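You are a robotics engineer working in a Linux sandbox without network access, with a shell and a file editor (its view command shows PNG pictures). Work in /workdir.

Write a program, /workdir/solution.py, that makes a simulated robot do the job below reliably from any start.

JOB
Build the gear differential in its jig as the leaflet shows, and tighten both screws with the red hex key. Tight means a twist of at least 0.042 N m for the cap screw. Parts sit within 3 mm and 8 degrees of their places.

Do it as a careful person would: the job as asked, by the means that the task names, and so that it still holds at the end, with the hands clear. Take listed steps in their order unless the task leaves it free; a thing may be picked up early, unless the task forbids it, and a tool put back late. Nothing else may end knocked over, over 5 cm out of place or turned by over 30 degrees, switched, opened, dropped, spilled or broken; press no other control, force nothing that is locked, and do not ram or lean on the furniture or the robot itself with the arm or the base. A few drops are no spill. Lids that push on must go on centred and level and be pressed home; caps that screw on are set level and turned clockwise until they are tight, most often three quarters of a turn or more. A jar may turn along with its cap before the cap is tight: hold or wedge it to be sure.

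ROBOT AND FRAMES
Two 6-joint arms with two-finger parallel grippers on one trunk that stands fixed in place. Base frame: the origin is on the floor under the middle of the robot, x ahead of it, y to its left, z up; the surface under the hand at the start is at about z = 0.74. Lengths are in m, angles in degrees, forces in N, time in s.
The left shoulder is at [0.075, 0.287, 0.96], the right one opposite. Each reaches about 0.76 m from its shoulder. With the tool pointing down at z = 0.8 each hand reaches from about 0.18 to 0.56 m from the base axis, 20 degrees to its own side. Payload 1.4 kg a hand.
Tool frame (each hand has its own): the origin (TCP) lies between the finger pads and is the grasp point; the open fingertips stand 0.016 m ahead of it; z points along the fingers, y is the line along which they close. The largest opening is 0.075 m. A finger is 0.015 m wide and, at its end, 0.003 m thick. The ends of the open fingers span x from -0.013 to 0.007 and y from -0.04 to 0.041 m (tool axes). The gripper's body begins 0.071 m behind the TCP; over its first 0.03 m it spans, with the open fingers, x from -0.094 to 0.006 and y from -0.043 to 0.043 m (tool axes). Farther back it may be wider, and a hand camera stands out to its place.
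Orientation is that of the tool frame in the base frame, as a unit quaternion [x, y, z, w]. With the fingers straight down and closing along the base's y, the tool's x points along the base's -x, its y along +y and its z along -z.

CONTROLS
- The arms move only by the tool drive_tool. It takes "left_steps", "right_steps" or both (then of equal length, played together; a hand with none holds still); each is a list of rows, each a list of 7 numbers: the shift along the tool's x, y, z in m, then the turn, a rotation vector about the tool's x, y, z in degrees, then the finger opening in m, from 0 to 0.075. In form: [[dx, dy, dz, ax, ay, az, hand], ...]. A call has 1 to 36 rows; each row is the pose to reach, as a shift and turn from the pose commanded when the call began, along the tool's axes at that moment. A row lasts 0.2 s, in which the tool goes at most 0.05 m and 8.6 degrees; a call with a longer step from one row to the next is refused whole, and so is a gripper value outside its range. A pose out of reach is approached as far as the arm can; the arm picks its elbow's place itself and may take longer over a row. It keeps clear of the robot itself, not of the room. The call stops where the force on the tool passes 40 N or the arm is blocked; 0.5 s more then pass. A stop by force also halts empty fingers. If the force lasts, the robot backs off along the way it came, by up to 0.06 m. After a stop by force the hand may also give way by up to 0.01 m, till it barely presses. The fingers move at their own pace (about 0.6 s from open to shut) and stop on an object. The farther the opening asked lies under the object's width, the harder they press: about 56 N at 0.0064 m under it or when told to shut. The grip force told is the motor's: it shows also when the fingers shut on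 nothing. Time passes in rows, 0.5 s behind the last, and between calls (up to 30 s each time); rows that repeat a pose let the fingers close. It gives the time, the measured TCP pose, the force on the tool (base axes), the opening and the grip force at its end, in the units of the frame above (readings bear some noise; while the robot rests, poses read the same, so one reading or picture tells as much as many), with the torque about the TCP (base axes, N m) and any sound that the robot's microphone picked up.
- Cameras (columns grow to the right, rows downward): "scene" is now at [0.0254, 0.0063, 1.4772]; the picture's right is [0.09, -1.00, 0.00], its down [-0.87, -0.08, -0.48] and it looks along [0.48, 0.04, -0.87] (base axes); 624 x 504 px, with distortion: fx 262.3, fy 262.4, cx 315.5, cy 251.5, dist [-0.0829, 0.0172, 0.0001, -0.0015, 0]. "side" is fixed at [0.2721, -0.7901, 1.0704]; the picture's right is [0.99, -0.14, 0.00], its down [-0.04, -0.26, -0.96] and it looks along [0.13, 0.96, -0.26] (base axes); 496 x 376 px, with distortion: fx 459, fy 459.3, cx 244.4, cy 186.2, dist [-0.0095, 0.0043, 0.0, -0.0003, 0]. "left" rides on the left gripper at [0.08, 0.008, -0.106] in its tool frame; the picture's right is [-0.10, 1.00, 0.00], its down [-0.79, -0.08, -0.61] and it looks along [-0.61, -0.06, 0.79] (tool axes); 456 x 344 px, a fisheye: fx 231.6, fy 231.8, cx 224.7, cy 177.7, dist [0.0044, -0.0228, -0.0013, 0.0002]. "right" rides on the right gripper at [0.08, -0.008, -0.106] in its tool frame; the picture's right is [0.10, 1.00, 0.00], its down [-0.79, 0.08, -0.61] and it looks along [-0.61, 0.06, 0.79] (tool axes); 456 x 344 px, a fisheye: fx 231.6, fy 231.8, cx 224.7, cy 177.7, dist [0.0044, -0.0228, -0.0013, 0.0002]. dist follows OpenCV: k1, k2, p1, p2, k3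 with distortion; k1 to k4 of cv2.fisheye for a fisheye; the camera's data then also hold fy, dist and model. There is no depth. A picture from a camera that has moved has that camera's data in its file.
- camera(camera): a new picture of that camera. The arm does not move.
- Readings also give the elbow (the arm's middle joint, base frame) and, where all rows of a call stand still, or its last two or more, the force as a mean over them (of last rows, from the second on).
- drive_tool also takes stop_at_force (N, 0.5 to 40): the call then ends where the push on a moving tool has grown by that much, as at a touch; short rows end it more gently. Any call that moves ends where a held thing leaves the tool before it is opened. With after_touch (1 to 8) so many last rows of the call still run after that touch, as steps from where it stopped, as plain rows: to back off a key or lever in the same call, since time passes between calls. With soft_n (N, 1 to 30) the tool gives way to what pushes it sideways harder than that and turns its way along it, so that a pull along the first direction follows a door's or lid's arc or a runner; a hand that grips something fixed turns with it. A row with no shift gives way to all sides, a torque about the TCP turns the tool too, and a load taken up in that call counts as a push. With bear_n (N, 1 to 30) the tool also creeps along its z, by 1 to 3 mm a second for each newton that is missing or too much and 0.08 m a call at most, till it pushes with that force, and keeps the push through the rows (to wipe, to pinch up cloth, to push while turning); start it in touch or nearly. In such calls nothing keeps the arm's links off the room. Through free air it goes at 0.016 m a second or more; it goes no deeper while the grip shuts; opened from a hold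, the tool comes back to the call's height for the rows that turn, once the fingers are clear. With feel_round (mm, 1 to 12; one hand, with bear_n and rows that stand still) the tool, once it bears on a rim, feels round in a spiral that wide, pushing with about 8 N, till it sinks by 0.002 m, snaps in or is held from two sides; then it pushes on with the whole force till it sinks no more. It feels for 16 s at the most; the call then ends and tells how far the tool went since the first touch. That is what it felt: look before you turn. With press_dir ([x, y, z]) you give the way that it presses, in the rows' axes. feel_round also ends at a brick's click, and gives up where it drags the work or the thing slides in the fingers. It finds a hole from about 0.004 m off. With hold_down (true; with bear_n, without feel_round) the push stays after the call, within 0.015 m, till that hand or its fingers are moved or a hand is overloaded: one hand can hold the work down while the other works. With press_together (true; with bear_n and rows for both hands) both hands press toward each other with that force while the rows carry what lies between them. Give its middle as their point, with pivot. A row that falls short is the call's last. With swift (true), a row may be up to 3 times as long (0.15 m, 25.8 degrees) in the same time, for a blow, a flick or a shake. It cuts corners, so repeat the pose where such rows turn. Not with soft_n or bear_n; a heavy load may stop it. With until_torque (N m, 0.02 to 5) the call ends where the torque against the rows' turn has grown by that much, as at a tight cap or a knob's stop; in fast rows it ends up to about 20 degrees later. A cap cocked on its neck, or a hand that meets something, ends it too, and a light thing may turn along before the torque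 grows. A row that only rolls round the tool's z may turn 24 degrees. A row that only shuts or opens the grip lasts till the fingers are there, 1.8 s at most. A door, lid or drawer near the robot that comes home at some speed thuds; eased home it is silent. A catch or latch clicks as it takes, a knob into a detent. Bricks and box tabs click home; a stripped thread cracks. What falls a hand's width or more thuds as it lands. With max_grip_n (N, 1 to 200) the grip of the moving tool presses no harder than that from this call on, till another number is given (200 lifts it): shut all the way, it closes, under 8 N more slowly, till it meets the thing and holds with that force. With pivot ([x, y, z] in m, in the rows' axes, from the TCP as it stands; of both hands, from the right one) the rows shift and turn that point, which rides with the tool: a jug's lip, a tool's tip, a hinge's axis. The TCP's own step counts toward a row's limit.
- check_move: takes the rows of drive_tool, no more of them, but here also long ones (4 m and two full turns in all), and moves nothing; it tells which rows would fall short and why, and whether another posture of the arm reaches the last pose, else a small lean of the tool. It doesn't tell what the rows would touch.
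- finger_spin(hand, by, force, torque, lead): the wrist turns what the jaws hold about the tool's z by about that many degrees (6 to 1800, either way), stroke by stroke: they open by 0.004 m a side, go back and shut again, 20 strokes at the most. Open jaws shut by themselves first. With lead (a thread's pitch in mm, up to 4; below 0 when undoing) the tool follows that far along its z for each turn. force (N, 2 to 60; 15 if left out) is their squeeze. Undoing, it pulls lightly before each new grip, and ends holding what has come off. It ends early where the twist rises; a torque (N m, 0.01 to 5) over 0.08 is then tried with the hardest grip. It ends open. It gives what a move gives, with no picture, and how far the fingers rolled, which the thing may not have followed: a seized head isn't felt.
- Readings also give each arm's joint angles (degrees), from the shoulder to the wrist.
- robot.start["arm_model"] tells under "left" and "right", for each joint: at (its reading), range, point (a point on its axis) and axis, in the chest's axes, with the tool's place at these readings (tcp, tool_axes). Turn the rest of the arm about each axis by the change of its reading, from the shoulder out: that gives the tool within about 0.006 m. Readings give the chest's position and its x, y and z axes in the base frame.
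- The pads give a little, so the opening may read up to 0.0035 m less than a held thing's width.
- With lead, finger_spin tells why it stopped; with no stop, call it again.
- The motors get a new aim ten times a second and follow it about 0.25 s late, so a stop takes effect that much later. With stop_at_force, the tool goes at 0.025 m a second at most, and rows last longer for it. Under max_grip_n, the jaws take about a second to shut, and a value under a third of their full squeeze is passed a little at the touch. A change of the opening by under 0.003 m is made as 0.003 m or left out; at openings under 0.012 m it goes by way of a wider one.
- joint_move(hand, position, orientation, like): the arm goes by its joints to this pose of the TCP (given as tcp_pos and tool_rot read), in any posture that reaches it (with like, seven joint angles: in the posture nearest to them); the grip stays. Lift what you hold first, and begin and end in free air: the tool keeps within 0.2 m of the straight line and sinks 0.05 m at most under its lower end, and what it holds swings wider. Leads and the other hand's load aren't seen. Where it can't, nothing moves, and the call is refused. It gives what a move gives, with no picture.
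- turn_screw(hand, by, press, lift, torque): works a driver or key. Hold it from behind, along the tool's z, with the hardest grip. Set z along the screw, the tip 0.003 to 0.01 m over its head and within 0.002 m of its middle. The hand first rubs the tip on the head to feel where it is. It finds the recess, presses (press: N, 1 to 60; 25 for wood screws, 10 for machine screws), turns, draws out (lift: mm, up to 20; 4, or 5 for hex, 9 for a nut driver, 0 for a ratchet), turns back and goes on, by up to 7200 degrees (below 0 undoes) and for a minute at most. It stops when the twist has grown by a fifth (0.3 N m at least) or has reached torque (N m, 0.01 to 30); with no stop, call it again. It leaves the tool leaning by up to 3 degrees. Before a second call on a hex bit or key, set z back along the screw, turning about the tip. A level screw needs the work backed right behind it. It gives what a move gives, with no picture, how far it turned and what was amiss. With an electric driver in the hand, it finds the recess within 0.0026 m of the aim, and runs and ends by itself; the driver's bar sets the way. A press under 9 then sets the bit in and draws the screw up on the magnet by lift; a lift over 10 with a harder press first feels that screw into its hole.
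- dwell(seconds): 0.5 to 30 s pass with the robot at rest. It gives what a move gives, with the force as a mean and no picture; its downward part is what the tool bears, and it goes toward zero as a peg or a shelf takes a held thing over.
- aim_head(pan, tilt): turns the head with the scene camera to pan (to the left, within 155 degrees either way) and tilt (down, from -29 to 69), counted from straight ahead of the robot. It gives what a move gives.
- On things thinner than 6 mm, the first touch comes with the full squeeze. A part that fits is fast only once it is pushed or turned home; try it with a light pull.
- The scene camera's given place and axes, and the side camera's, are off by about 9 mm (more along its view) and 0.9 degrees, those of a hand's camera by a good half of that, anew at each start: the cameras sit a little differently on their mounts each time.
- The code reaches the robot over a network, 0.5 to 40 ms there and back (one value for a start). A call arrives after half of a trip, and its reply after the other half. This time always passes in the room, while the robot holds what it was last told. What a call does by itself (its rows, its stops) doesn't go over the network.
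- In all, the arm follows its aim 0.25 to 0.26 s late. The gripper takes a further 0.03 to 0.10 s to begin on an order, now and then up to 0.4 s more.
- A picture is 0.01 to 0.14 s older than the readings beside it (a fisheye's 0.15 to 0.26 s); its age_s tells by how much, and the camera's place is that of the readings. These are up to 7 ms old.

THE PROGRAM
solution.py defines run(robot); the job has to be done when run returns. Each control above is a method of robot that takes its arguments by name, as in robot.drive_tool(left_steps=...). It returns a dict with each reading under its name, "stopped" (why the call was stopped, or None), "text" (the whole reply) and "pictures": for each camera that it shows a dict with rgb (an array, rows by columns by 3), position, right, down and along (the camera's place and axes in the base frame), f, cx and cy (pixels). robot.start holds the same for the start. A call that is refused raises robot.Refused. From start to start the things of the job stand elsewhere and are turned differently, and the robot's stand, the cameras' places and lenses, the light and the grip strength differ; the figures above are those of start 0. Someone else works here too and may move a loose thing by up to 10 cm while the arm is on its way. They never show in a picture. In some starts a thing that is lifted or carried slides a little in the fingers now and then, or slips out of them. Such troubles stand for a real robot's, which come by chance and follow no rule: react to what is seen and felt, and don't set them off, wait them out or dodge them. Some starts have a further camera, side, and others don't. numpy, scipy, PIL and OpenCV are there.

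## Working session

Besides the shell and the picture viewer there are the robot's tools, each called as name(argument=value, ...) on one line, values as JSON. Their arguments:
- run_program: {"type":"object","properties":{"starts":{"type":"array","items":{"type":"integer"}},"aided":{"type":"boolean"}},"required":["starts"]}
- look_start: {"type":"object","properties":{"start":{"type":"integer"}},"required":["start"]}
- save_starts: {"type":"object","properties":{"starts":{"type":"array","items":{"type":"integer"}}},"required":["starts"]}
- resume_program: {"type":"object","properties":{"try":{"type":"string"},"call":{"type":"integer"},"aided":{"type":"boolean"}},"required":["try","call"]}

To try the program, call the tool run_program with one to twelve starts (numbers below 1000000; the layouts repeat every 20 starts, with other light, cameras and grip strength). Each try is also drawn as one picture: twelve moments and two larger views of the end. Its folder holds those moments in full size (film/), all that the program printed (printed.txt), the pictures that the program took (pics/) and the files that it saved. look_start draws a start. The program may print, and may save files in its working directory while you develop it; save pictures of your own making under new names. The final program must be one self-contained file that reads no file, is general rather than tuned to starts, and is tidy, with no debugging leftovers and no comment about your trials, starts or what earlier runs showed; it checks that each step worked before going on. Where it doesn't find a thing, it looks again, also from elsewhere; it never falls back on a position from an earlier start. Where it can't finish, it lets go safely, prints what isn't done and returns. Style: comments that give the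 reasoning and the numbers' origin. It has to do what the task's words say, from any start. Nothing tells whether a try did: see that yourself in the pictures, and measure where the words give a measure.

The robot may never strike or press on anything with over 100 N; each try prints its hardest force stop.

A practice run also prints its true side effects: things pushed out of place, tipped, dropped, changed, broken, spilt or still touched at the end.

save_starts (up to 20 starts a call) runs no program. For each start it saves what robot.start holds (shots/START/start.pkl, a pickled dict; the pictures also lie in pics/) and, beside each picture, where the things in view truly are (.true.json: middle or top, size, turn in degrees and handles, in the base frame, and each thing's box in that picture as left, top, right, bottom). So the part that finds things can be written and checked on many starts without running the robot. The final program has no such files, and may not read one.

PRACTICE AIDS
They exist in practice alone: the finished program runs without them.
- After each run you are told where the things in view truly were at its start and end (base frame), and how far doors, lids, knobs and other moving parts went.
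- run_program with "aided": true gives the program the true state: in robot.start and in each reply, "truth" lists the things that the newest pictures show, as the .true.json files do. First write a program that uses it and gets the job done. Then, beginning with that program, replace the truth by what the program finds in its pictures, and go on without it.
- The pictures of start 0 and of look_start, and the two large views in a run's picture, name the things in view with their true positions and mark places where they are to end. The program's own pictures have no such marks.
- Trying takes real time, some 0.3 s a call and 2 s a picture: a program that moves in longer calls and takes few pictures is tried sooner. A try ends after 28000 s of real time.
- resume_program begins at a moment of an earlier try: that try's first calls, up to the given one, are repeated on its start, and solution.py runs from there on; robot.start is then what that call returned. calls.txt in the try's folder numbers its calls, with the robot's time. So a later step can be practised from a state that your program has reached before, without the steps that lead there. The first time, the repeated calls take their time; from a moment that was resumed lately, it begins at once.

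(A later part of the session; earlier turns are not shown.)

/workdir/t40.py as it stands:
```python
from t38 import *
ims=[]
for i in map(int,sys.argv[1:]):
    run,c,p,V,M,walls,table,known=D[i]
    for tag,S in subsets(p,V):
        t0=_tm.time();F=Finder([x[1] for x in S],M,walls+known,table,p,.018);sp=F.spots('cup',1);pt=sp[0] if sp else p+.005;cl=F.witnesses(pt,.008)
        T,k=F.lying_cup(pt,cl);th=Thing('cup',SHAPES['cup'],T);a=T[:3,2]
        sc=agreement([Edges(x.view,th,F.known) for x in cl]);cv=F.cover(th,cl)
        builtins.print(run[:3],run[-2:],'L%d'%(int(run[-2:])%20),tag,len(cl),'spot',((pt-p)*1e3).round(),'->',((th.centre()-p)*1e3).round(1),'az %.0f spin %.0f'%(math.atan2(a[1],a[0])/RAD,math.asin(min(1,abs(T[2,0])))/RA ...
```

```bash
cd /workdir && cat src/j_handle.py
```

```text
# ---------------------------------------------------------------------------- taking parts

class Hold:
    """A way to hold a part: the point between the pads (mm along its axis), the width there, and how far the
    fingertips reach past that point; the squeeze, and the closing directions that work (degrees).

    Let go on the table within `sway` degrees of upright the part rights itself; it lies at a tilt of `lying`.
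    """

    def __init__(self, height, width, past, sway=0, lying=90, force=200, turns=range(0, 360, 15), flip=False):
        self.point, self.width, self.past = height * MM * Z, width * MM, past * MM
        self.sway, self.lying, self.force, self.turns = sway, lying, force, turns
        self.upright = rx(math.pi) if flip else np.eye(3)
        self.eased = max(self.width + 0.006, 0.014)  # the opening that lets go; under 12 mm the jaws swing wider

    def grip(self, turn, lean, depth=1.0, side=0.0):
        """The tool in the part's frame; `depth` scales the reach past the point, `side` (mm) moves it off the middle."""
        R = self.upright @ pointing([0, 0, 0], turn, lean)[:3, :3]
        return frame(self.point, R) @ frame([side * MM, 0, depth * self.past - 0.016])

    def tilt(self, R):
        """By how many degrees a part turned by R is off upright."""
        return math.acos(np.clip(R[2, :3] @ self.upright[:, 2], -1, 1)) / RAD

    def has(self, opening):
        """Whether the jaws' reading fits this part; the pads give by up to 2 mm."""
        return -0.003 < opening - self.width < 0.0015


HOLDS = {"case": Hold(31, 54, 8, 8), "lower sun": Hold(32, 28, 4.5, 0, 72),
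         "cross": Hold(4.7, 27.8, 2.2, 25, turns=range(0, 360, 90)), "upper sun": Hold(9, 8, 8, 15, 108, flip=True),
         "gasket": Hold(0.75, 54.2, 2.5, 25, force=6), "ring": Hold(16.5, 19.4, 5, 20),
         "first screw": Hold(16, 6.6, 3, 0, 84), "second screw": Hold(16, 6.6, 3, 0, 84),
         "key": Hold(86, 13.2, 20, turns=(0, 180)), "bearing": Hold(4.5, 31.8, 3.5, 25), "cup": Hold(12, 16, 6, 15)}
FALLEN_KEY = Hold(86, 54.5, 5, turns=(90, 270))  # lying flat, only the ends of its handle are free

# Where the full hold has no room, shallower ones and ones by a fingertip's corner may do: depth, side and cost.
VARIANTS = ((1, 0, 0), (0.6, 0, 0.8), (0.6, -3, 1.1), (0.6, 3, 1.1), (0.3, 0, 1.7), (0.3, -3.5, 2), (0.3, 3.5, 2))
LEANS = [*range(-130, -50, 10), *range(-50, 51, 5), *range(60, 131, 10)]

# `grip` is the tool in the part's frame, `opening` the jaws' on the way there, `place` where the part is to go.
Plan = collections.namedtuple("Plan", "cost hand hold grip opening place")


def backed(T, by):
    """The tool's pose T drawn back half upward and half along itself, square to the closing line."""
    way = Z - T[:3, 2]
    return lifted(T, by * unit(way - (way @ T[:3, 1]) * T[:3, 1]))


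def likelier(view, old, new, scene):
    """Whether a picture's colours side with a thing's new pose wherever the old one would look different."""
    px = view.project(np.concatenate([apply(t.T, t.shape.skin) for t in (old, new)]))
    px = np.stack(np.meshgrid(*np.linspace(px.min(0), px.max(0), 70).T), -1).reshape(-1, 2)
    px, rest = px[view.usable(px)], [t for t in scene if t.name != old.name]
    a, b = (trace([t] + rest, view.T[:3, 3], view.rays(px))[1] for t in (old, new))
    differ = norm(a - b, axis=1) > 60
    if differ.sum() < 40:
        return False
    seen = view.sample(px[differ])
    likelier.last = differ.sum(), (norm(seen - b[differ], axis=1) < norm(seen - a[differ], axis=1)).mean()  #dev
    return (norm(seen - b[differ], axis=1) < norm(seen - a[differ], axis=1)).mean() > 0.55


def sliding(thing, tool, point):
    """The covariance of a thing's pose if it may have slid between the pads and turned about its `point` there."""
    axes = np.kron(np.eye(2), tool[:3, :3])
    axes[:3, 3:] = np.cross(tool[:3, :3].T, thing.centre() - apply(thing.T, point)).T
    return axes @ spread([1.5, 0.2, 2], [0.4, 4, 0.4]) @ axes.T


def slid(view, thing, tool, scene):
    """The pose and its covariance if a picture shows that a thing has slid between the pads, else None."""
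    axes, before = np.kron(np.eye(2), tool[:3, :3]), agreement([Edges(view, thing, scene)])
    for size in (1, 2.5) if before < 0.3 else (1,):
        trial = thing.at(thing.T)
        slip = axes @ spread([1.5 * size, 0.3, 2 * size], [1, 5 * size, 1]) @ axes.T + spread([0, 0, 2 * size], 0)
        after, cov = fit_thing(trial, [view], scene, slip)
        likelier.last = None  #dev
        sure = after > max(0.35, before + 0.15) and likelier(view, thing, trial, scene)
        if after > before + 0.1 or before < 0.3: print("   watch %.2f %.2f" % (before, after), (gap(trial.T, thing.T) * SC).round(1), likelier.last, "SLIP" * bool(sure))  #dev
        if sure:
            return trial.T, cov
    return None


class Handler(Stock):
    """Plans grips, picks parts up with them, and puts them down."""

    def __init__(self, robot):
        super().__init__(robot)
        self.homes, self.tried = {}, []

    def strain(self, hand, T, *more):
        """How awkward a working pose is for the arm, from 0; infinite if it or one of `more` is out of reach."""
        q = hand.joints_for(T, 5 * RAD)
        others = [hand.joints_for(pose, 4 * RAD) for pose in more] if q is not None else [None]
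        if any(other is None for other in others):
            return math.inf
        spare = np.minimum(q - hand.chain.lo, hand.chain.hi - q)
        spare[0], spare[2] = spare[0] + 10 * RAD, min(joints[2] for joints in [q] + others) - hand.chain.crank - 18 * RAD
        return np.maximum(0, 1 - spare / (25 * RAD)) ** 2 @ [1, 1, 1.3, 1, 1, 1] + 0.1 * abs(q[5]) + 0.3 * abs(q[4])

    def crowding(self, hand, T, fingers, name):
        """How close a working pose comes to other things than the named one, from 0 to 2.3; infinite if it touches."""
        q = hand.joints_for(T, 2 * RAD)
        room = -1 if q is None else self.room(hand, q, fingers, None, (name, "left", "right"), far=0.009)
        return 1.5 * (math.exp(-room / 0.0025) + math.exp(-room / 0.0007)) if room > 0.0003 else math.inf

    def plan(self, thing, uses):
        """The cheapest Plan for taking a thing, or None.

        `uses(hand, grip)` lists what the job can do with a grip, each as its cost and the thing's pose at its place.
        Reach is quickly checked and room slowly, so room is checked in the order of the other costs.
        """
        hold = FALLEN_KEY if thing.name == "key" and thing.T[2, 2] < 0.7 else HOLDS[thing.name]
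        options, best, least = [], None, 2.0
        for hand, lean, turn in itertools.product(self.hands, LEANS, hold.turns):
            grip = hold.grip(turn, lean)
            T = thing.T @ grip
            if T[2, 2] < -0.4 and abs(T[2, 1]) < 0.62:
                cost = self.strain(hand, T, backed(T, 0.05), lifted(T, 0.04)) + abs(lean) / 25 + 2 * (1 + T[2, 2])
                # A way that was tried before has failed, so one at least 25 degrees from it is preferred.
                cost += sum(1.5 for who, R in self.tried if who is hand and (R * T[:3, :3]).sum() > 2.8)
                options += [(cost + more + variant[2], hand, (turn, lean, *variant[:2]), place)
                            for more, place in (uses(hand, grip) if cost < math.inf else ()) for variant in VARIANTS]
        openings = {min(0.075, max(0.014, hold.width + gap)): cost for gap, cost in ((0.016, 0), (0.009, 0.3))}
        swept = {opening: finger_shape(hold.width, opening) for opening in [*openings, hold.eased]}
        loose, takes, leaves = finger_shape(hold.width + 0.003), {}, {}

        def taking(hand, T):
            fingers, palm, _ = hand.body(T, loose)
            if apart(fingers, thing, 0.002) > 0.0001 and apart(palm, thing, 0.005) > 0.004:
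                for opening, cost in openings.items():
                    cost += self.crowding(hand, T, swept[opening], thing.name)
                    if cost < math.inf and self.crowding(hand, backed(T, 0.016), swept[opening], thing.name) < math.inf:
                        yield cost, opening

        for cost, hand, way, place in sorted(options, key=lambda option: option[0]):
            if best and cost + 0.6 * least > best.cost:
                break
            grip = hold.grip(*way)
            if (hand, way) not in takes:
                takes[hand, way] = min(taking(hand, thing.T @ grip), default=(math.inf, None))
            tight, opening = takes[hand, way]
            if opening:
                key = hand, *(place @ grip).round(4).ravel()
                if key not in leaves:
                    leaves[key] = self.crowding(hand, place @ grip, swept[hold.eased], thing.name)
                tight += leaves[key]
                least = min(least, tight)
                if cost + tight < (best.cost if best else math.inf):
                    best = Plan(cost + tight, hand, hold, grip, opening, place)
        return best

    def placing(self, places, rise):
        """The `uses` for `plan` when a thing is to come down from `rise` above to any of some poses."""
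        rated = {}

        def uses(hand, grip):
            for place in places:
                T = place @ grip
                key = hand, *T.round(4).ravel()
                if key not in rated:
                    rated[key] = self.strain(hand, T, lifted(T, rise))
                if rated[key] < math.inf:
                    yield rated[key], place
        return uses

    def free_spots(self, name):
        """Three bare places on the table, as far from other things as may be, that both hands reach well."""
        xy = np.stack(np.meshgrid(np.arange(0.25, 0.52, 0.02), np.arange(-0.16, 0.17, 0.02)), -1).reshape(-1, 2)
        xy = xy[within(self.table, xy, 0.05)]
        pts = np.c_[xy, np.full(len(xy), TABLE + 0.005)]
        clear = np.min([norm(xy[:, None] - apply(t.T, t.shape.skin[::3])[:, :2], axis=2).min(1)
                        for t in [*self.things.values(), *self.walls] if t.name != name], 0)
        clear[np.min([self.things[mark].distance(pts) for mark in MARKS], 0) < 0] = 0
        cost = 6 * np.exp(-clear / 0.035) + [sum(min(1.5, self.strain(
            hand, pointing(p + 0.04 * Z, bearing(hand.chain.base, p)))) for hand in self.hands) for p in pts]
        spots = []
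        for _ in range(3):
            spots.append(pts[cost.argmin()])
            cost += 9 * (norm(pts - spots[-1], axis=1) < 0.09)
        return spots

    def resting(self, thing, most=4):
        """The `uses` for `plan` when a thing is to be put on a free spot: upright if that can be done, else lying."""
        hold, spots, rated = HOLDS[thing.name], self.free_spots(thing.name), {}

        def rest(spot, roll, pitch, grip):
            T = pointing(spot, roll, pitch) @ inv(grip)
            return lifted(T, np.r_[(spot - thing.at(T).centre())[:2], TABLE - lowest(thing.at(T))])

        def ways(hand, grip):
            for pitch in range(-60, 61, 5):
                tilt = hold.tilt(pointing(Z, 0, pitch) @ inv(grip))
                cost = tilt / 25 + 3 * (hold.sway == 0) if tilt < hold.sway + 2.6 else 5 if abs(tilt - hold.lying) < 8 else None
                for i, roll in itertools.product(range(len(spots)), range(0, 360, 20)) if cost is not None else ():
                    T = rest(spots[i], roll, pitch, grip) @ grip
                    yield cost + 0.7 * i + 2 * (1 + T[2, 2]) + self.strain(hand, T, lifted(T, 0.04), backed(T, 0.04)), i, roll, pitch

        def uses(hand, grip):
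            key = hand, *(grip[2, :3]).round(3)
            if key not in rated:
                # The best way of each quarter turn, as the room may rule some out.
                found = sorted(way for way in ways(hand, grip) if way[0] < math.inf)
                rated[key] = sorted({(way[1], way[2] // 40): way for way in found[::-1]}.values())[:most]
            return [(cost, rest(spots[i], roll, pitch, grip)) for cost, i, roll, pitch in rated[key]]
        return uses

    def confirm(self, hand, thing):
        score = self.look(hand, thing).scores[thing.name]
        if score is not None and score < 0.13:
            raise Trouble(f"the {thing.name} is no longer where it was")

    def take(self, thing, plan):
        """Picks a thing up and lifts it clear of whatever it stood in."""
        _, hand, hold, grip, opening, _ = plan
        dev_plan(thing, plan)  #dev
        allow, near = np.r_[0.7 * MM, 0.7 * MM, 1.0 * MM, [1.5 * RAD] * 3], min(hold.past, 0.01) + 0.014
        self.park(self.other(hand))
        hand.jaws, hand.hold = opening, hold
        self.tried.append((hand, (thing.T @ grip)[:3, :3]))
        self.travel(hand, backed(thing.T @ grip, 0.045))
        self.confirm(hand, thing)
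        hand.slide(backed(thing.T @ grip, near))
        self.confirm(hand, thing)
        hand.settle(backed(thing.T @ grip, near), thing.centre(), allow * [2, 2, 4, 1, 1, 1], 3)
        hand.slide(backed(thing.T @ grip, 0.002), 0.008)
        for _ in range(2):
            self.look(hand, thing)
            hand.settle(thing.T @ grip, apply(thing.T, hold.point), allow)
        hand.grip(0, hold.force)
        print("gripped", hand.opening, (gap(hand.tool(), thing.T @ grip) * SC).round(1))  #dev
        self.homes[thing.name], self.sightings[thing.name] = thing.T.copy(), []
        for board in MARKS[1:]:
            self.world.loosen(self.things[board], spread([0.2, 0.2, 0], [0, 0, 0.1]))
        if not hold.has(hand.opening):
            hand.grip(opening)
            self.world.loosen(thing, spread(1.5, 3))
            raise Trouble(f"the grip on the {thing.name} failed")

        # The pads centre the part and square it; a round one keeps its turn about its own axis.
        held = inv(hand.tool()) @ thing.T
        point, axis, turn = apply(held, hold.point), held[:3, 2], np.cross(held[:3, :3] @ grip[:3, 1], Y)
        turn -= (turn @ axis) * axis * (len(hold.turns) > 4)
        thing.T = hand.tool() @ frame(point * [1, 0, 1], rot(turn)) @ frame(-point) @ held
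        axes = np.kron(np.eye(2), hand.tool()[:3, :3])
        self.world.put(thing, axes @ spread([0.4, 0.5, 0.4], [1.5, 1, 1.5]) @ axes.T, hand)
        self.look(hand, *[thing] * (thing.name != "key"))
        hand.withdraw(lifted(hand.tool(), 0.048 if thing.name == "key" else 0.035))
        self.watch(hand, True)
        print("in hand", hand.opening, (gap(inv(hand.tool()) @ thing.T @ grip, np.eye(4)) * SC).round(1))  #dev

    def watch(self, hand, measure=False):
        """Looks, and checks in that picture that the held part has not slid in the fingers.

        The hand's camera always sees the part from the same side, so its errors would add up from picture to
        picture; the part is measured anew only where it has plainly moved, or if that is asked for. Of the key
        it sees only the handle, which tells too little of the tip.
        """
        thing = self.world.held(hand)
        if not hand.hold.has(hand.opening):
            raise Trouble(f"the {thing.name} has slipped out")
        view = self.look(hand)
        if thing.name == "key":
            return
        moved = slid(view, thing, hand.tool(), self.world.scene(hand))
        if moved:
            thing.T, hand.unsure = moved[0], True
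            self.world.put(thing, moved[1] + spread(0.2, 0.5), hand)
        elif measure:
            self.world.measure(hand, view, thing, PRESENT)
        view.cache = {}

    def observe(self, hand, point, doubt=1):
        """Has the other hand look at the held part near `point`; the holding hand's camera can't tell its distance."""
        thing, other = self.world.held(hand), self.other(hand)
        self.watch(hand)
        if thing.name == "key":
            cov = sliding(thing, hand.tool(), hand.hold.point)
        else:
            ray, cov = unit(thing.centre() - (hand.tool() @ hand.eye())[:3, 3]), spread(0.4, [1, 1, 0.5])
            cov[:3, :3] += np.outer(ray, ray) * (2 * MM) ** 2
        before = self.world.grips[thing.name][1]  #dev
        # Hands get closest side by side, so the part is viewed near the picture's edge.
        for course, slope in ((0, 20), (25, 35), (-25, 35)):
            self.world.loosen(thing, cov * doubt ** 2)
            views = self.behold(other, point, course, slope, 0.26, thing, across=-math.copysign(0.9, other.chain.base[1]))
            if views and (views[0].scores[thing.name] or 0) > 0.35:
                break
        self.watch(hand, True)
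        print("   observed", (gap(thing.T, hand.tool() @ before) * SC).round(1), "at point", ((apply(thing.T @ inv(hand.tool() @ before), point) - point) * 1e3).round(1))  #dev
        self.park(other)
        hand.unsure = False

    def let_go(self, hand, T, cov, rise=0.04):
        """Opens the fingers, takes the part to be at T from now on, and draws the hand up."""
        thing = self.world.held(hand)
        for _ in range(3):
            hand.grip(hand.hold.eased)
            if hand.opening > hand.hold.eased - 0.0012:
                break
            # Fingertips that can't open are inside a bore and would lift what is round them, so they rise a little first.
            print("   blocked", hand.opening)  #dev
            hand.grip(max(0, hand.hold.width - 0.004))
            hand.withdraw(lifted(hand.tool(), 0.003))
        thing.T, hand.unsure = T.copy(), False
        self.world.put(thing, cov)
        self.last_seen[thing.name] = thing.centre()
        hand.withdraw(backed(hand.tool(), rise))

    def set_down(self, hand, T):
        """Stands the held thing down at T, on the table or a board."""
        thing = self.world.held(hand)

        def goal(up):
            return lifted(T @ inv(self.world.grips[thing.name][1]), up)

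        self.travel(hand, goal(0.035))
        self.watch(hand)
        hand.slide(goal(0.005), 0.01)
        self.watch(hand)
        hand.settle(goal(0.003), T[:3, 3], np.r_[3 * MM, 3 * MM, 1.5 * MM, [1.5 * RAD] * 3], 4)
        hand.touch_down(thing.centre(), lowest(thing) - lowest(thing.at(T)) + 0.001, 1)
        print("   set down", (gap(thing.T, T) * SC).round(1))  #dev
        self.let_go(hand, thing.T, spread(2, 5))

    def put_aside(self, hand, prospect=lambda thing: 0):
        """Puts the held thing on a free spot, or failing that where it was taken from.

        `prospect` tells the cost of going on from a place where the thing would be lying.
        """
        thing, grip = self.world.held(hand), inv(self.load(hand)[1])
        fingers, best = finger_shape(hand.hold.width, hand.hold.eased), (40, self.homes[thing.name])
        for cost, T in self.resting(thing, 27)(hand, grip):
            cost += self.crowding(hand, T @ grip, fingers, thing.name)
            if cost + 3 < best[0] and HOLDS[thing.name].tilt(T) > 45:
                cost += max(3, prospect(thing.at(T)))
            elif HOLDS[thing.name].tilt(T) > 45:
                continue
            print("   rest", round(cost, 1), (T[:3, 3] * 1e3).round(), T[:3, 2].round(1))  #dev
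            best = min(best, (cost, T), key=lambda rest: rest[0])
        self.set_down(hand, best[1])
```

```bash
cd /workdir && cat src/k_fit.py; cat src/dev.py
```

```text
# ---------------------------------------------------------------------------- putting parts in

class Fit:
    """How a part sits on its base and gets there, in mm.

    `at` is its frame in the base's, `folds` the number of turns about its axis that are as good. It begins to
    engage at each of the `heights` over its seat, and is let go at `drop`, where the fingers would meet the case.
    `twist` (degrees) is how far it is wiggled if it does not go in, `push` (N) how hard it is pressed home.
    """

    def __init__(self, base, at, folds, heights, drop=0, twist=0, push=0):
        self.base, self.at, self.folds, self.twist, self.push = base, at, folds, twist * RAD, push
        self.heights, self.drop = np.array(heights) * MM, drop * MM


ROUND = 24  # folds that stand for any turn
FITS = {"case": Fit("jig", spot(0, 0, 28.5, 90), 2, [14.3], twist=5),
        "lower sun": Fit("case", spot(0, 0, -10.3), ROUND, [29.8], 25.3),
        "cross": Fit("case", spot(0, 0, 31.5, 45), 4, [8.8], 5.8, 5),
        "upper sun": Fit("case", spot(0, 0, 73.3) @ frame(R=rx(math.pi)), ROUND, [3], 1.5),
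        "gasket": Fit("case", spot(0, 0, 38.3), 4, [5.7], 3),
        "ring": Fit("case", spot(0, 0, 39.8), 4, [33.5, 4.2], twist=4),
        "first screw": Fit("ring", spot(PITCH / MM, 0, -2.3), ROUND, [9.5]),
        "second screw": Fit("ring", spot(PITCH / MM, 0, -2.3, 180), ROUND, [9.5]),
        "bearing": Fit("ring", spot(0, 0, 9.9), ROUND, [11.1], push=20),
        "cup": Fit("ring", spot(0, 0, 21.2), ROUND, [12.3], twist=35, push=15)}
GAP = 2.5 * MM  # a part is lined up this far over where it engages; heights are known to about a millimetre
# Where a part is offered, against the aim, while it does not go in: holes take it from about 0.5 mm off.
OFFERS = [np.zeros(3)] * 2 + [rz((a + 40 * r) * RAD) @ X * r * MM for r in (0.7, 1.4) for a in (0, 180, 60, 240, 120, 300)]


class Fitter(Handler):
    """Puts the parts in, and checks each."""

    def __init__(self, robot):
        super().__init__(robot)
        self.fits, self.done = dict(FITS), []

    def seat(self, name, fold=0):
        """A part's place on its base as that is known now. The base stands level."""
        fit, base = self.fits[name], self.things[self.fits[name].base]
        T = frame(base.centre(), rz(heading(base.T))) @ frame(-base.shape.mid)
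        return T @ fit.at @ frame(R=rz(2 * math.pi * fold / fit.folds))

    def headroom(self, name):
        """The height over its seat at which a part passes 15 mm over all that is built there."""
        seat = self.seat(name)
        top = max([TABLE] + [apply(t.T, t.shape.skin)[:, 2].max() for t in self.things.values()
                             if t.name in self.done and norm((t.centre() - seat[:3, 3])[:2]) < 0.06])
        return 0.015 + max(self.fits[name].heights[0] + GAP, top - lowest(self.things[name].at(seat)))

    def unsettle(self, turn=0.8):
        """Allows for the case's play in the jig, a millimetre and two or three degrees, after it was touched."""
        for name in self.firm[len(MARKS):]:
            self.world.loosen(self.things[name], spread([0.5, 0.5, 0.05], [0.05, 0.05, turn]))

    def line_up(self, hand, goal, foot, allow, height=GAP, rounds=2):
        """Brings the tool to `height` over the pose goal(), on the arc along which touch_down will take it there.

        `foot` is the point of the held thing that has to be exact.
        """
        thing = self.world.held(hand)
        for _ in range(rounds):
            self.watch(hand)
            if hand.unsure:
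                self.observe(hand, apply(thing.T, foot))
            point = apply(goal() @ self.load(hand)[1], foot)
            way = hand.downward(point)
            hand.settle(lifted(goal(), way * height / way[2]), point + way * height / way[2], allow)

    def enter(self, hand, name, fold, height, floor):
        """Gets the held part started where it engages, at `height` over its seat, and takes it down to `floor`."""
        thing, fit = self.things[name], self.fits[name]
        foot = Z * (thing.shape.lo if thing.T[2, 2] > 0 else thing.shape.hi)
        allow = np.r_[0.3 * MM, 0.3 * MM, MM, RAD, RAD, (0.7 if 1 < fit.folds < ROUND else 3) * RAD]

        def goal(up):
            return lifted(self.seat(name, fold) @ inv(self.load(hand)[1]), offer + up * Z)

        def over():
            return thing.T[2, 3] - self.seat(name)[2, 3]

        for count, offer in enumerate(OFFERS):
            hand.slide(goal(height + GAP + 0.002), 0.008, count == 0)
            hand.unsure |= count in (1, 8)
            self.line_up(hand, lambda: goal(height), foot, allow)
            print("   hover", count, (gap(thing.T, self.seat(name, fold)) * SC).round(1), end="")  #dev
            hand.touch_down(apply(thing.T, foot), over() - height + 0.0015, 1.5)
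            print(" touch", (gap(thing.T, self.seat(name, fold)) * SC).round(1), end="")  #dev
            hand.slide(goal(floor - 0.001), 0.003, False)
            print(" down", (gap(thing.T, self.seat(name, fold)) * SC).round(1), hand.force)  #dev
            for start, end in ((0, 1), (1, 0), (0, -1), (-1, 0)) if fit.twist else ():
                if over() > floor + 0.0018:
                    hand.press_round(goal(floor), apply(thing.T, foot), start * fit.twist, end * fit.twist, 3)
                    print("   twist", (gap(thing.T, self.seat(name, fold)) * SC).round(1), hand.force)  #dev
            self.unsettle()
            if over() < floor + 0.0018:
                return
        hand.withdraw(lifted(hand.tool(), 0.01))
        raise Trouble(f"the {name} does not go in")

    def insert(self, hand, name, fold):
        thing, fit = self.things[name], self.fits[name]
        self.travel(hand, lifted(self.seat(name, fold) @ inv(self.load(hand)[1]), self.headroom(name)))
        self.watch(hand, True)
        hand.unsure |= name == "key"
        for height in fit.heights:
            self.enter(hand, name, fold, height, max(fit.drop, height - 0.006))
        # Folds are alike, so the part's axes are now counted like its base's; a round part keeps its own.
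        seat = self.seat(name)
        seat = turned(seat, seat[:3, 3], (heading(thing.T) - heading(seat)) * (fit.folds == ROUND))
        if fit.heights[-1] - 0.006 > fit.drop:
            hand.slide(lifted(hand.tool(), (seat - thing.T)[:3, 3] + (fit.drop - 0.001) * Z), 0.004, False)
        print("   home", (gap(thing.T, seat) * SC).round(1), hand.force)  #dev
        if name == "key" and thing.T[2, 3] > seat[2, 3] + fit.drop + 0.006:
            raise Trouble("the key sticks high in its holder")
        if name in SCREWS:
            # A screw's tip tends to stay on the edge of the gasket's hole, 2.3 mm short of the thread.
            hand.stir(thing.T[:3, 3], 3, 3)
            print("   stirred", (gap(thing.T, seat) * SC).round(1), hand.force)  #dev
            hand.touch_down(thing.centre(), 0, 0)
        if fit.push:
            hand.touch_down(thing.centre(), 0, fit.push)
            print("   pushed", (gap(thing.T, seat) * SC).round(1), hand.force)  #dev
            hand.touch_down(thing.centre(), 0, 0)
        self.unsettle()
        self.let_go(hand, seat, spread([0.6, 0.6, 0.3], [0.3, 0.3, 1.5]), max(0.03, self.headroom(name) - fit.drop))

    def appraise(self, thing, views):
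        """Fits a part that has been put in, at its seat and above. Returns the score, the part as fitted and its covariance."""
        # Only a screw's head shows, which tells nothing of its tilt; but a screw that leans has its head off.
        loose = spread(1.5, 0.01) if thing.name in SCREWS else spread([1.5, 1.5, 2], [5, 5, 3])
        scene, best = [t for t in self.things.values() if t is not thing], None
        for up in np.r_[0, 0.004:self.fits[thing.name].heights[0] + GAP:0.005]:
            trial = thing.at(lifted(thing.T, up))
            score, cov = fit_thing(trial, views, scene, loose)
            print("   inspect %.0f: %.2f" % (up * 1e3, score), (gap(trial.T, thing.T) * SC).round(1), "off", ((trial.centre() - apply(self.seat(thing.name), thing.shape.mid)) * 1e3).round(1))  #dev
            # The fingers felt it go home, so another place has to fit clearly better.
            if not best or score > best[0] + 0.12:
                best = score, trial, cov
            if best[0] > 0.5:
                break
        return best

    def sits(self, thing):
        """Whether a part is at its seat, as far as the pictures can tell; one that rests on a dowel leans 6 degrees."""
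        off = thing.centre() - apply(self.seat(thing.name), thing.shape.mid)
        if thing.name == "lower sun":
            return abs(off[2]) < 3.5 * MM  # little of it shows, but it gets that deep only with its shaft in the bore
        return (abs(off[2]) < 2.4 * MM and norm(off[:2]) < (2.2 if thing.name in SCREWS else 3.5) * MM
                and HOLDS[thing.name].tilt(thing.T) < (4.5 if thing.name in ("gasket", "ring") else 8))

    def inspect(self, hand, name):
        """Looks at a part that has been put in, from more sides if it seems amiss. Raises Trouble if it is."""
        thing, views = self.things[name], []
        for turns in ((-40, 40), (0, 80, -80)):
            views += self.look_round(thing.centre(), turns, 20 if name == "lower sun" else 40, 0.18, thing, hand=hand)
            gone = [view.scores["case"] < 0.12 for view in views if "case" in view.scores]
            if name not in ("case", "key") and len(gone) > 1 and all(gone):
                raise Spoilt("the case has left the jig")
            score, trial, cov = self.appraise(thing, views)
            dev_thing(self, name, "placed")  #dev
            if score > 0.3 and self.sits(trial):
                return
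        if score > 0.3:
            self.world.put(trial, cov + spread(0.5, 1))
            raise Trouble(f"the {name} does not sit right")
        # It can't be made out here; unless it turns up on the table, the fingers' word has to do.
        try:
            self.hunt(name)
        except Trouble:
            self.world.put(thing, spread(0.6, 1))
        else:
            raise Trouble(f"the {name} has fallen off")

    def fetch(self, name):
        """Takes a part so that it can be put in. Returns the hand and the fold of the seat.

        A part that lies awkwardly is first stood up on a free spot, unless it would hardly stay standing;
        if it can't even be stood up from where it lies, it is laid down elsewhere.
        """
        fit, hold = self.fits[name], HOLDS[name]

        def plans(thing):
            direct = self.plan(thing, self.placing(seats, self.headroom(name) - fit.drop))
            awkward = not direct or hold.sway and hold.tilt(thing.T) > 15 and abs(direct.grip[2, 2]) < math.cos(27 * RAD)
            detour = self.plan(thing, self.resting(thing)) if awkward and name != "key" else None
            return direct, None if direct and detour and hold.tilt(detour.place) > 45 else detour

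        def prospect(thing):
            direct, detour = plans(thing)
            return detour.cost + 2 if detour else direct.cost if direct else 20

        for rounds_left in (3, 2, 1, 0):
            thing = self.study(name)
            seats = [lifted(self.seat(name, fold), fit.drop) for fold in range(fit.folds)]
            direct, detour = plans(thing)
            if detour and rounds_left:
                self.take(thing, detour)
                self.tried.pop()
                self.put_aside(detour.hand, prospect)
            elif direct:
                self.take(thing, direct)
                return direct.hand, [seat is direct.place for seat in seats].index(True)
            else:
                break
        raise Trouble(f"no grip on the {name}")

    def put_in(self, name):
        hand, fold = self.fetch(name)
        self.insert(hand, name, fold)
        self.inspect(hand, name)
        if name in ("case", "ring"):
            self.firm.append(name)
import pickle as _pk, time as _tm, os as _os, io as _io
np.set_printoptions(precision=3,suppress=True,linewidth=170)
SC=np.array([1e3,1e3,1e3,57.3,57.3,57.3])
_out=None
def print(*a,**k):
    global _out
    import builtins,sys
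    if __name__=='lib' or __name__=='__main__' and 'robot_link' not in sys.argv[0]: return builtins.print(*a,**k)
    if _out is None: _out=open('out.txt','w')
    builtins.print(*a,file=_out,flush=True)
class Rec:
    """dev only: logs calls"""
    def __init__(s,robot):
        s.r=robot;s.start=robot.start;s.Refused=robot.Refused;s.f=open('log.pkl','wb');s.n=0;s.tag=None;s.truth={};s.t=0
        s.put('start',{},robot.start)
    def put(s,name,k,r):
        r=dict(r);s.t=r.get('t',s.t)
        if r.get('truth'):
            s.last_truth=r['truth']
            for n in {t['name'] for t in r['truth']}:
                new=[t for t in r['truth'] if t['name']==n]
                old=[o for o in s.truth.get(n,[]) if all(norm(np.array(o['centre'])-t['centre'])>.006 for t in new)]
                s.truth[n]=(new+old)[:2 if n in('sun gear','cap screw') else 1]
        if r.get('pictures'): r['pictures']={c:{**p,'rgb':cv2.imencode('.png',p['rgb'])[1]} for c,p in r['pictures'].items() if c=='scene' or name=='start'}
        _pk.dump((name,k,r,s.tag),s.f);s.f.flush()
    def __getattr__(s,name):
        def f(**k):
            try: r=getattr(s.r,name)(**k)
            except s.Refused as e:
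                print('REFUSED',name,e);raise
            s.n+=1;s.put(name,k,r)
            if name in('finger_spin','turn_screw') or r.get('stopped') or 'bear_n' in k or 'sound' in r.get('text','') or 'out of reach' in r.get('text',''):
                print('  [%d %s] %s | %s'%(s.n,name,(r.get('stopped') or '')[:110],' ; '.join(l for l in r['text'].split('\n') if not l.startswith(('left_','right_','chest','head pan','stopped','t:','truth')))[:200]))
            return r
        return f
def load_log(d):
    L=[];f=open(d+'/log.pkl','rb')
    while True:
        try: e=_pk.load(f)
        except EOFError: break
        for p in (e[2].get('pictures') or {}).values(): p['rgb']=cv2.imdecode(p['rgb'],1)
        L.append(e)
    return L
def rpose(r,h): return frame(r[h+'_tcp_pos'],Rotation.from_quat(r[h+'_tool_rot']).as_matrix())
def down(p,yaw=0,pitch=0,side=0): return frame(p,rz(yaw*RAD)@rx(side*RAD)@ry((180-pitch)*RAD))
class _P(_pk.Pickler):
    def persistent_id(s,o):
        if isinstance(o,type) and globals().get(o.__name__) is o and o.__module__ not in('builtins',) and not o.__module__.startswith(('scipy','numpy')): return 'c:'+o.__name__
        if isinstance(o,Rec): return 'robot'
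        if isinstance(o,Shape):
            for k,v in SHAPES.items():
                if v is o: return 's:'+k
    def reducer_override(s,o):
        if type(o).__name__ in globals() and globals()[type(o).__name__] is type(o) and hasattr(o,'__dict__') and not type(o).__module__.startswith(('scipy','numpy')):
            d=dict(o.__dict__)
            if 'cache' in d: d['cache']={}
            return (_blank_proxy,(type(o),),d)
        return NotImplemented
import copyreg as _cr
_blank_proxy=object.__new__
def dev_dump(o,f): _P(open(f,'wb')).dump(o)
def dev_load(f,robot=None):
    class U(_pk.Unpickler):
        def persistent_load(s,p): return robot if p=='robot' else SHAPES[p[2:]] if p[0]=='s' else globals()[p[2:]]
    return U(open(f,'rb')).load()
_t0=_tm.time()
def dev_mark(cell,name):
    cell.ncalls=cell.robot.n;cell.seen_truth=cell.robot.truth
    dev_dump(cell,'cp_%s.pkl'%name.replace(' ','_'))
    import resource
    print('=== CHECKPOINT',name,'call',cell.robot.n,'t',cell.robot.t,'real %.0f cpu %.0f MB %d'%(_tm.time()-_t0,_tm.process_time(),resource.getrusage(0).ru_maxrss/1024))
def dev_resume(robot,run,name):
    c=dev_load('/workdir/runs/%s/cp_%s.pkl'%(run,name.replace(' ','_')),robot);robot.n=c.ncalls;robot.truth=c.seen_truth
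    return c
def dev_look(cell,hand,view,wanted):
    n=cell.robot.n;o=[]
    for k,v in view.scores.items():
        if v is None: continue
        f=view.last[k];o.append('%s %.2f'%(k,v)+(' %s v%.1f m%.0f'%((f[0]*SC).round(1),f[1],f[2]) if any(t.name==k for t in wanted) or f[2]>25 else ''))
    print(' look',n,hand.name,'|'.join(o),'' if view.steady else 'UNSTEADY')
    _os.makedirs('v',exist_ok=True);held=cell.world.held(hand)
    dev_dump((view,[t.at(t.T.copy()) for t in cell.things.values()],[t.name for t in wanted]+([held.name] if held else []),hand.tool()),'v/%04d.pkl'%n)
TRUE_NAME={'key':'red hex key','case':'differential case','gasket':'gasket','bearing':'hub bearing','ring':'ring gear','cross':'planet cross','sun':'sun gear','cup':'drive cup','screw':'cap screw'}
def dev_off(cell):
    j=cell.robot.truth.get('differential jig');J=cell.things['jig'].T
    if not j: return np.eye(4)
    return frame([*j[0]['centre'][:2],TABLE],rz((j[0]['yaw']+90)*RAD))@inv(J)
def dev_thing(cell,name,tag):
    t=cell.things[name];T=dev_off(cell)@t.T;c=apply(T,t.shape.mid);ts=cell.robot.truth.get(TRUE_NAME[KIND[name]],[])
    o='  THING %s %s %s tilt %.0f yaw %.0f'%(name,tag,(c*1e3).round(1),math.acos(np.clip(T[2,2],-1,1))/RAD,math.atan2(T[1,0],T[0,0])/RAD)
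    if ts:
        u=min(ts,key=lambda u:norm(u['centre']-c));d=(u['centre']-c)*1e3
        o+=' | truth %s tilt %d yaw %d'%(d.round(1),u['tilt'],u['yaw'])+' BAD'*int(norm(d)>3.5 or abs(u['tilt']-math.acos(np.clip(T[2,2],-1,1))/RAD)>6)
    print(o)
def dev_plan(thing,found):
    cost,hand,hold,grip,opening,place=found
    print("plan",thing.name,hand.name,round(cost,2),(hand.joints_for(thing.T@grip,0)/RAD).round(0),(hand.joints_for(place@grip,0)/RAD).round(0),round(opening,3),"lean %.0f"%(math.acos(min(1,abs(grip[2,2])))/RAD),(apply(inv(grip),hold.point)*1e3).round(1),'to',(place[:3,3]*1e3).round(),'tilt %.0f'%hold.tilt(place))
def dev_screw(cell,name):
    p=cell.head(name);o=[t for t in getattr(cell.robot,'last_truth',[]) if t['name']=='red hex key' or t['name']=='cap screw' and norm(np.array(t['centre'][:2])-apply(dev_off(cell),p)[:2])<.01]
    if o: print('    truth',[(t['name'][:3],t['centre'][2],t['yaw'],t['tilt']) for t in o])
```

```bash
cd /workdir && sed -i '1a from lib import _tm' t40.py && export OMP_NUM_THREADS=1 OPENBLAS_NUM_THREADS=1; (python3 t40.py 0 1 2 3 4 5 13 14 > /tmp/f1.txt 2>&1 &  python3 t40.py 6 7 8 9 11 12 15 16 > /tmp/f2.txt 2>&1; wait); cat /tmp/f1.txt /tmp/f2.txt
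```

```text
036 82 L2 survey 2 spot [ 3.  3. -2.] -> [-0.1  0.5 -0. ] az 173 spin 60 [0.053 0.603] k 11.4 sc 0.41 cov 0.52 1s
036 82 L2 study 5 spot [ 3.  3. -2.] -> [-0.5  0.5 -0. ] az 173 spin 70 [1.5   0.075] k 20.0 sc 0.30 cov 0.38 3s
036 82 L2 rand 5 spot [ 3.  6. -2.] -> [ 0.3  1.8 -0. ] az 174 spin 80 [1.523 0.052] k 29.3 sc 0.23 cov 0.40 3s
036 82 L2 rand 5 spot [ 3.  3. -2.] -> [-0.1  0.4 -0. ] az 173 spin 70 [1.453 0.055] k 26.5 sc 0.42 cov 0.41 3s
033 62 L2 survey 2 spot [ 3.  3. -2.] -> [ 0.6 -0.2 -0. ] az 172 spin 70 [0.576 0.042] k 13.6 sc 0.44 cov 0.46 1s
033 62 L2 rand 5 spot [ 3.  3. -2.] -> [ 1.  0. -0.] az 173 spin 70 [0.047 1.571] k 33.4 sc 0.42 cov 0.37 2s
033 62 L2 rand 5 spot [ 3.  3. -2.] -> [ 0.9 -0.1 -0. ] az 173 spin 70 [1.366 0.113] k 12.1 sc 0.45 cov 0.39 2s
031 42 L2 survey 2 spot [ 3.  3. -2.] -> [-0.   0.8 -0. ] az 174 spin 70 [0.016 0.565] k 34.9 sc 0.39 cov 0.49 1s
031 42 L2 rand 5 spot [ 3.  6. -2.] -> [ 0.3  2.  -0. ] az 174 spin 80 [0.022 1.531] k 70.1 sc 0.25 cov 0.37 3s
031 42 L2 rand 5 spot [ 3.  6. -2.] -> [-0.1  0.7 -0. ] az 174 spin 70 [1.462 0.023] k 62.4 sc 0.47 cov 0.38 2s
036 84 L4 rand 4 spot [-3.  3. -2.] -> [-0.4 -0.3 -0. ] az -178 spin 80 [1.299 0.015] k 89.5 sc 0.59 cov 0.42 1s
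036 84 L4 rand 4 spot [-3.  3. -2.] -> [-0.4 -0.2 -0. ] az -179 spin 80 [1.299 0.012] k 111.4 sc 0.61 cov 0.43 2s
033 64 L4 rand 4 spot [ 0.  3. -2.] -> [ 0.  -0.9 -0. ] az -180 spin 80 [1.265 0.017] k 72.3 sc 0.51 cov 0.41 2s
033 64 L4 rand 4 spot [-3. -3. -2.] -> [ 0.3 -1.1 -0. ] az -179 spin 80 [1.244 0.013] k 99.2 sc 0.52 cov 0.41 2s
036 87 L7 survey 3 spot [ 0.  0. -0.] -> [  2.4  -0.1 -11. ] az -44 spin 70 [0.737 0.558] k 1.3 sc 0.30 cov 0.27 2s
036 87 L7 study 5 spot [ 0.  0. -0.] -> [-0.1  0.3 -3.2] az 159 spin 80 [0.931 1.566] k 1.7 sc 0.23 cov 0.36 3s
036 87 L7 rand 5 spot [0. 0. 8.] -> [ 0.4  0.1 -3.2] az 4 spin 80 [0.959 1.342] k 1.4 sc 0.25 cov 0.37 3s
036 87 L7 rand 5 spot [ 3.  0. -4.] -> [ 0.8 -0.7 -3.2] az 33 spin 80 [1.08  1.368] k 1.3 sc 0.26 cov 0.17 2s
036 92 L12 survey 2 spot [ 0.  0. -5.] -> [-3.1 -2.5 -3. ] az 43 spin 80 [0.392 0.611] k 1.6 sc 0.24 cov 0.25 1s
036 92 L12 study 5 spot [ 0.  0. -5.] -> [-2.5 -1.4 -3. ] az -152 spin 90 [1.495 1.046] k 1.4 sc 0.18 cov 0.34 2s
036 92 L12 rand 5 spot [-3.  0. -5.] -> [-3.9 -0.7 -3. ] az -172 spin 80 [1.135 1.295] k 1.1 sc 0.17 cov 0.29 2s
036 92 L12 rand 5 spot [-3.  0. -5.] -> [-4.7 -1.5 -3. ] az 17 spin 80 [0.931 1.402] k 1.5 sc 0.19 cov 0.28 2s
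036 86 L6 survey 2 spot [-6. -3.  3.] -> [-1.8 -1.4 -0. ] az 79 spin 30 [0.043 0.359] k 8.4 sc 0.20 cov 0.29 1s
036 86 L6 rand 5 spot [-6.  0. -2.] -> [-2.3 -1.5 -0. ] az 81 spin 40 [0.053 1.077] k 20.3 sc 0.20 cov 0.24 3s
036 86 L6 rand 5 spot [-6.  0. -2.] -> [-2.4 -1.5 -0. ] az 81 spin 40 [0.048 0.874] k 18.3 sc 0.21 cov 0.26 3s
033 66 L6 survey 2 spot [-3. -6. -2.] -> [-0.5 -1.3 -0. ] az 83 spin 30 [0.03  0.379] k 12.8 sc 0.20 cov 0.36 1s
033 66 L6 rand 5 spot [-6. -3. -2.] -> [-0.7 -1.3 -0. ] az 84 spin 40 [0.042 1.147] k 27.6 sc 0.35 cov 0.29 3s
033 66 L6 rand 5 spot [-6. -3. -2.] -> [-1.4 -1.5 -0. ] az 84 spin 40 [0.042 0.939] k 22.2 sc 0.28 cov 0.28 3s
036 99 L19 survey 4 spot [ 0.  3. -2.] -> [-1.4  0.9 -0. ] az -102 spin 30 [0.046 0.023] k 2.0 sc 0.34 cov 0.34 2s
036 99 L19 study 5 spot [-3.  6. -2.] -> [-1.3  0.4 -0. ] az -101 spin 30 [0.053 0.035] k 1.5 sc 0.28 cov 0.42 3s
036 99 L19 rand 5 spot [ 0.  6. -2.] -> [-1.2  0.8 -0. ] az -102 spin 30 [0.06  0.021] k 2.9 sc 0.39 cov 0.30 2s
036 99 L19 rand 5 spot [-3.  6. -2.] -> [-1.2  0.8 -0. ] az -101 spin 0 [0.162 0.021] k 7.9 sc 0.40 cov 0.24 2s
012 22 L2 survey 2 spot [ 3.  3. -2.] -> [ 0.2  2.2 -0. ] az 173 spin 70 [0.021 0.651] k 31.2 sc 0.29 cov 0.42 1s
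012 26 L6 survey 2 spot [-6.  0.  3.] -> [-0.4 -1.1 -0. ] az 82 spin 30 [0.036 0.499] k 14.0 sc 0.44 cov 0.30 1s
012 31 L11 survey 3 spot [ 3.  6. -2.] -> [-1.   0.3 -0. ] az 90 spin 20 [0.094 0.095] k 1.0 sc 0.33 cov 0.22 1s
036 95 L15 survey 3 spot [ 0.  0. -0.] -> [-1.  -0.2 -3.2] az 1 spin 80 [0.25  0.792] k 3.2 sc 0.27 cov 0.32 1s
036 95 L15 study 5 spot [ 0.  0. -0.] -> [ 0.   0.  -3.2] az 161 spin 80 [0.834 1.322] k 1.6 sc 0.24 cov 0.37 2s
036 95 L15 rand 5 spot [ 0.  0. -0.] -> [-0.6 -0.2 -3.2] az 2 spin 70 [0.838 0.931] k 1.1 sc 0.25 cov 0.25 2s
036 95 L15 rand 5 spot [ 0.  0. -0.] -> [  3.5  -0.5 -11. ] az 109 spin 70 [0.947 1.005] k 1.1 sc 0.28 cov 0.17 2s
036 81 L1 survey 3 spot [0. 3. 8.] -> [  0.3  -1.5 -11. ] az -75 spin 80 [0.929 0.444] k 2.1 sc 0.33 cov 0.19 1s
036 81 L1 study 5 spot [ 0.  0. -4.] -> [  1.1  -1.2 -11. ] az -91 spin 60 [1.533 1.153] k 1.3 sc 0.26 cov 0.25 2s
036 81 L1 rand 5 spot [ 3.  0. -0.] -> [  1.1  -0.  -11. ] az 166 spin 80 [1.222 0.884] k 1.4 sc 0.16 cov 0.37 2s
036 81 L1 rand 5 spot [ 3.  0. -0.] -> [  1.   -0.4 -11. ] az 178 spin 90 [1.163 1.097] k 1.1 sc 0.21 cov 0.27 2s
```

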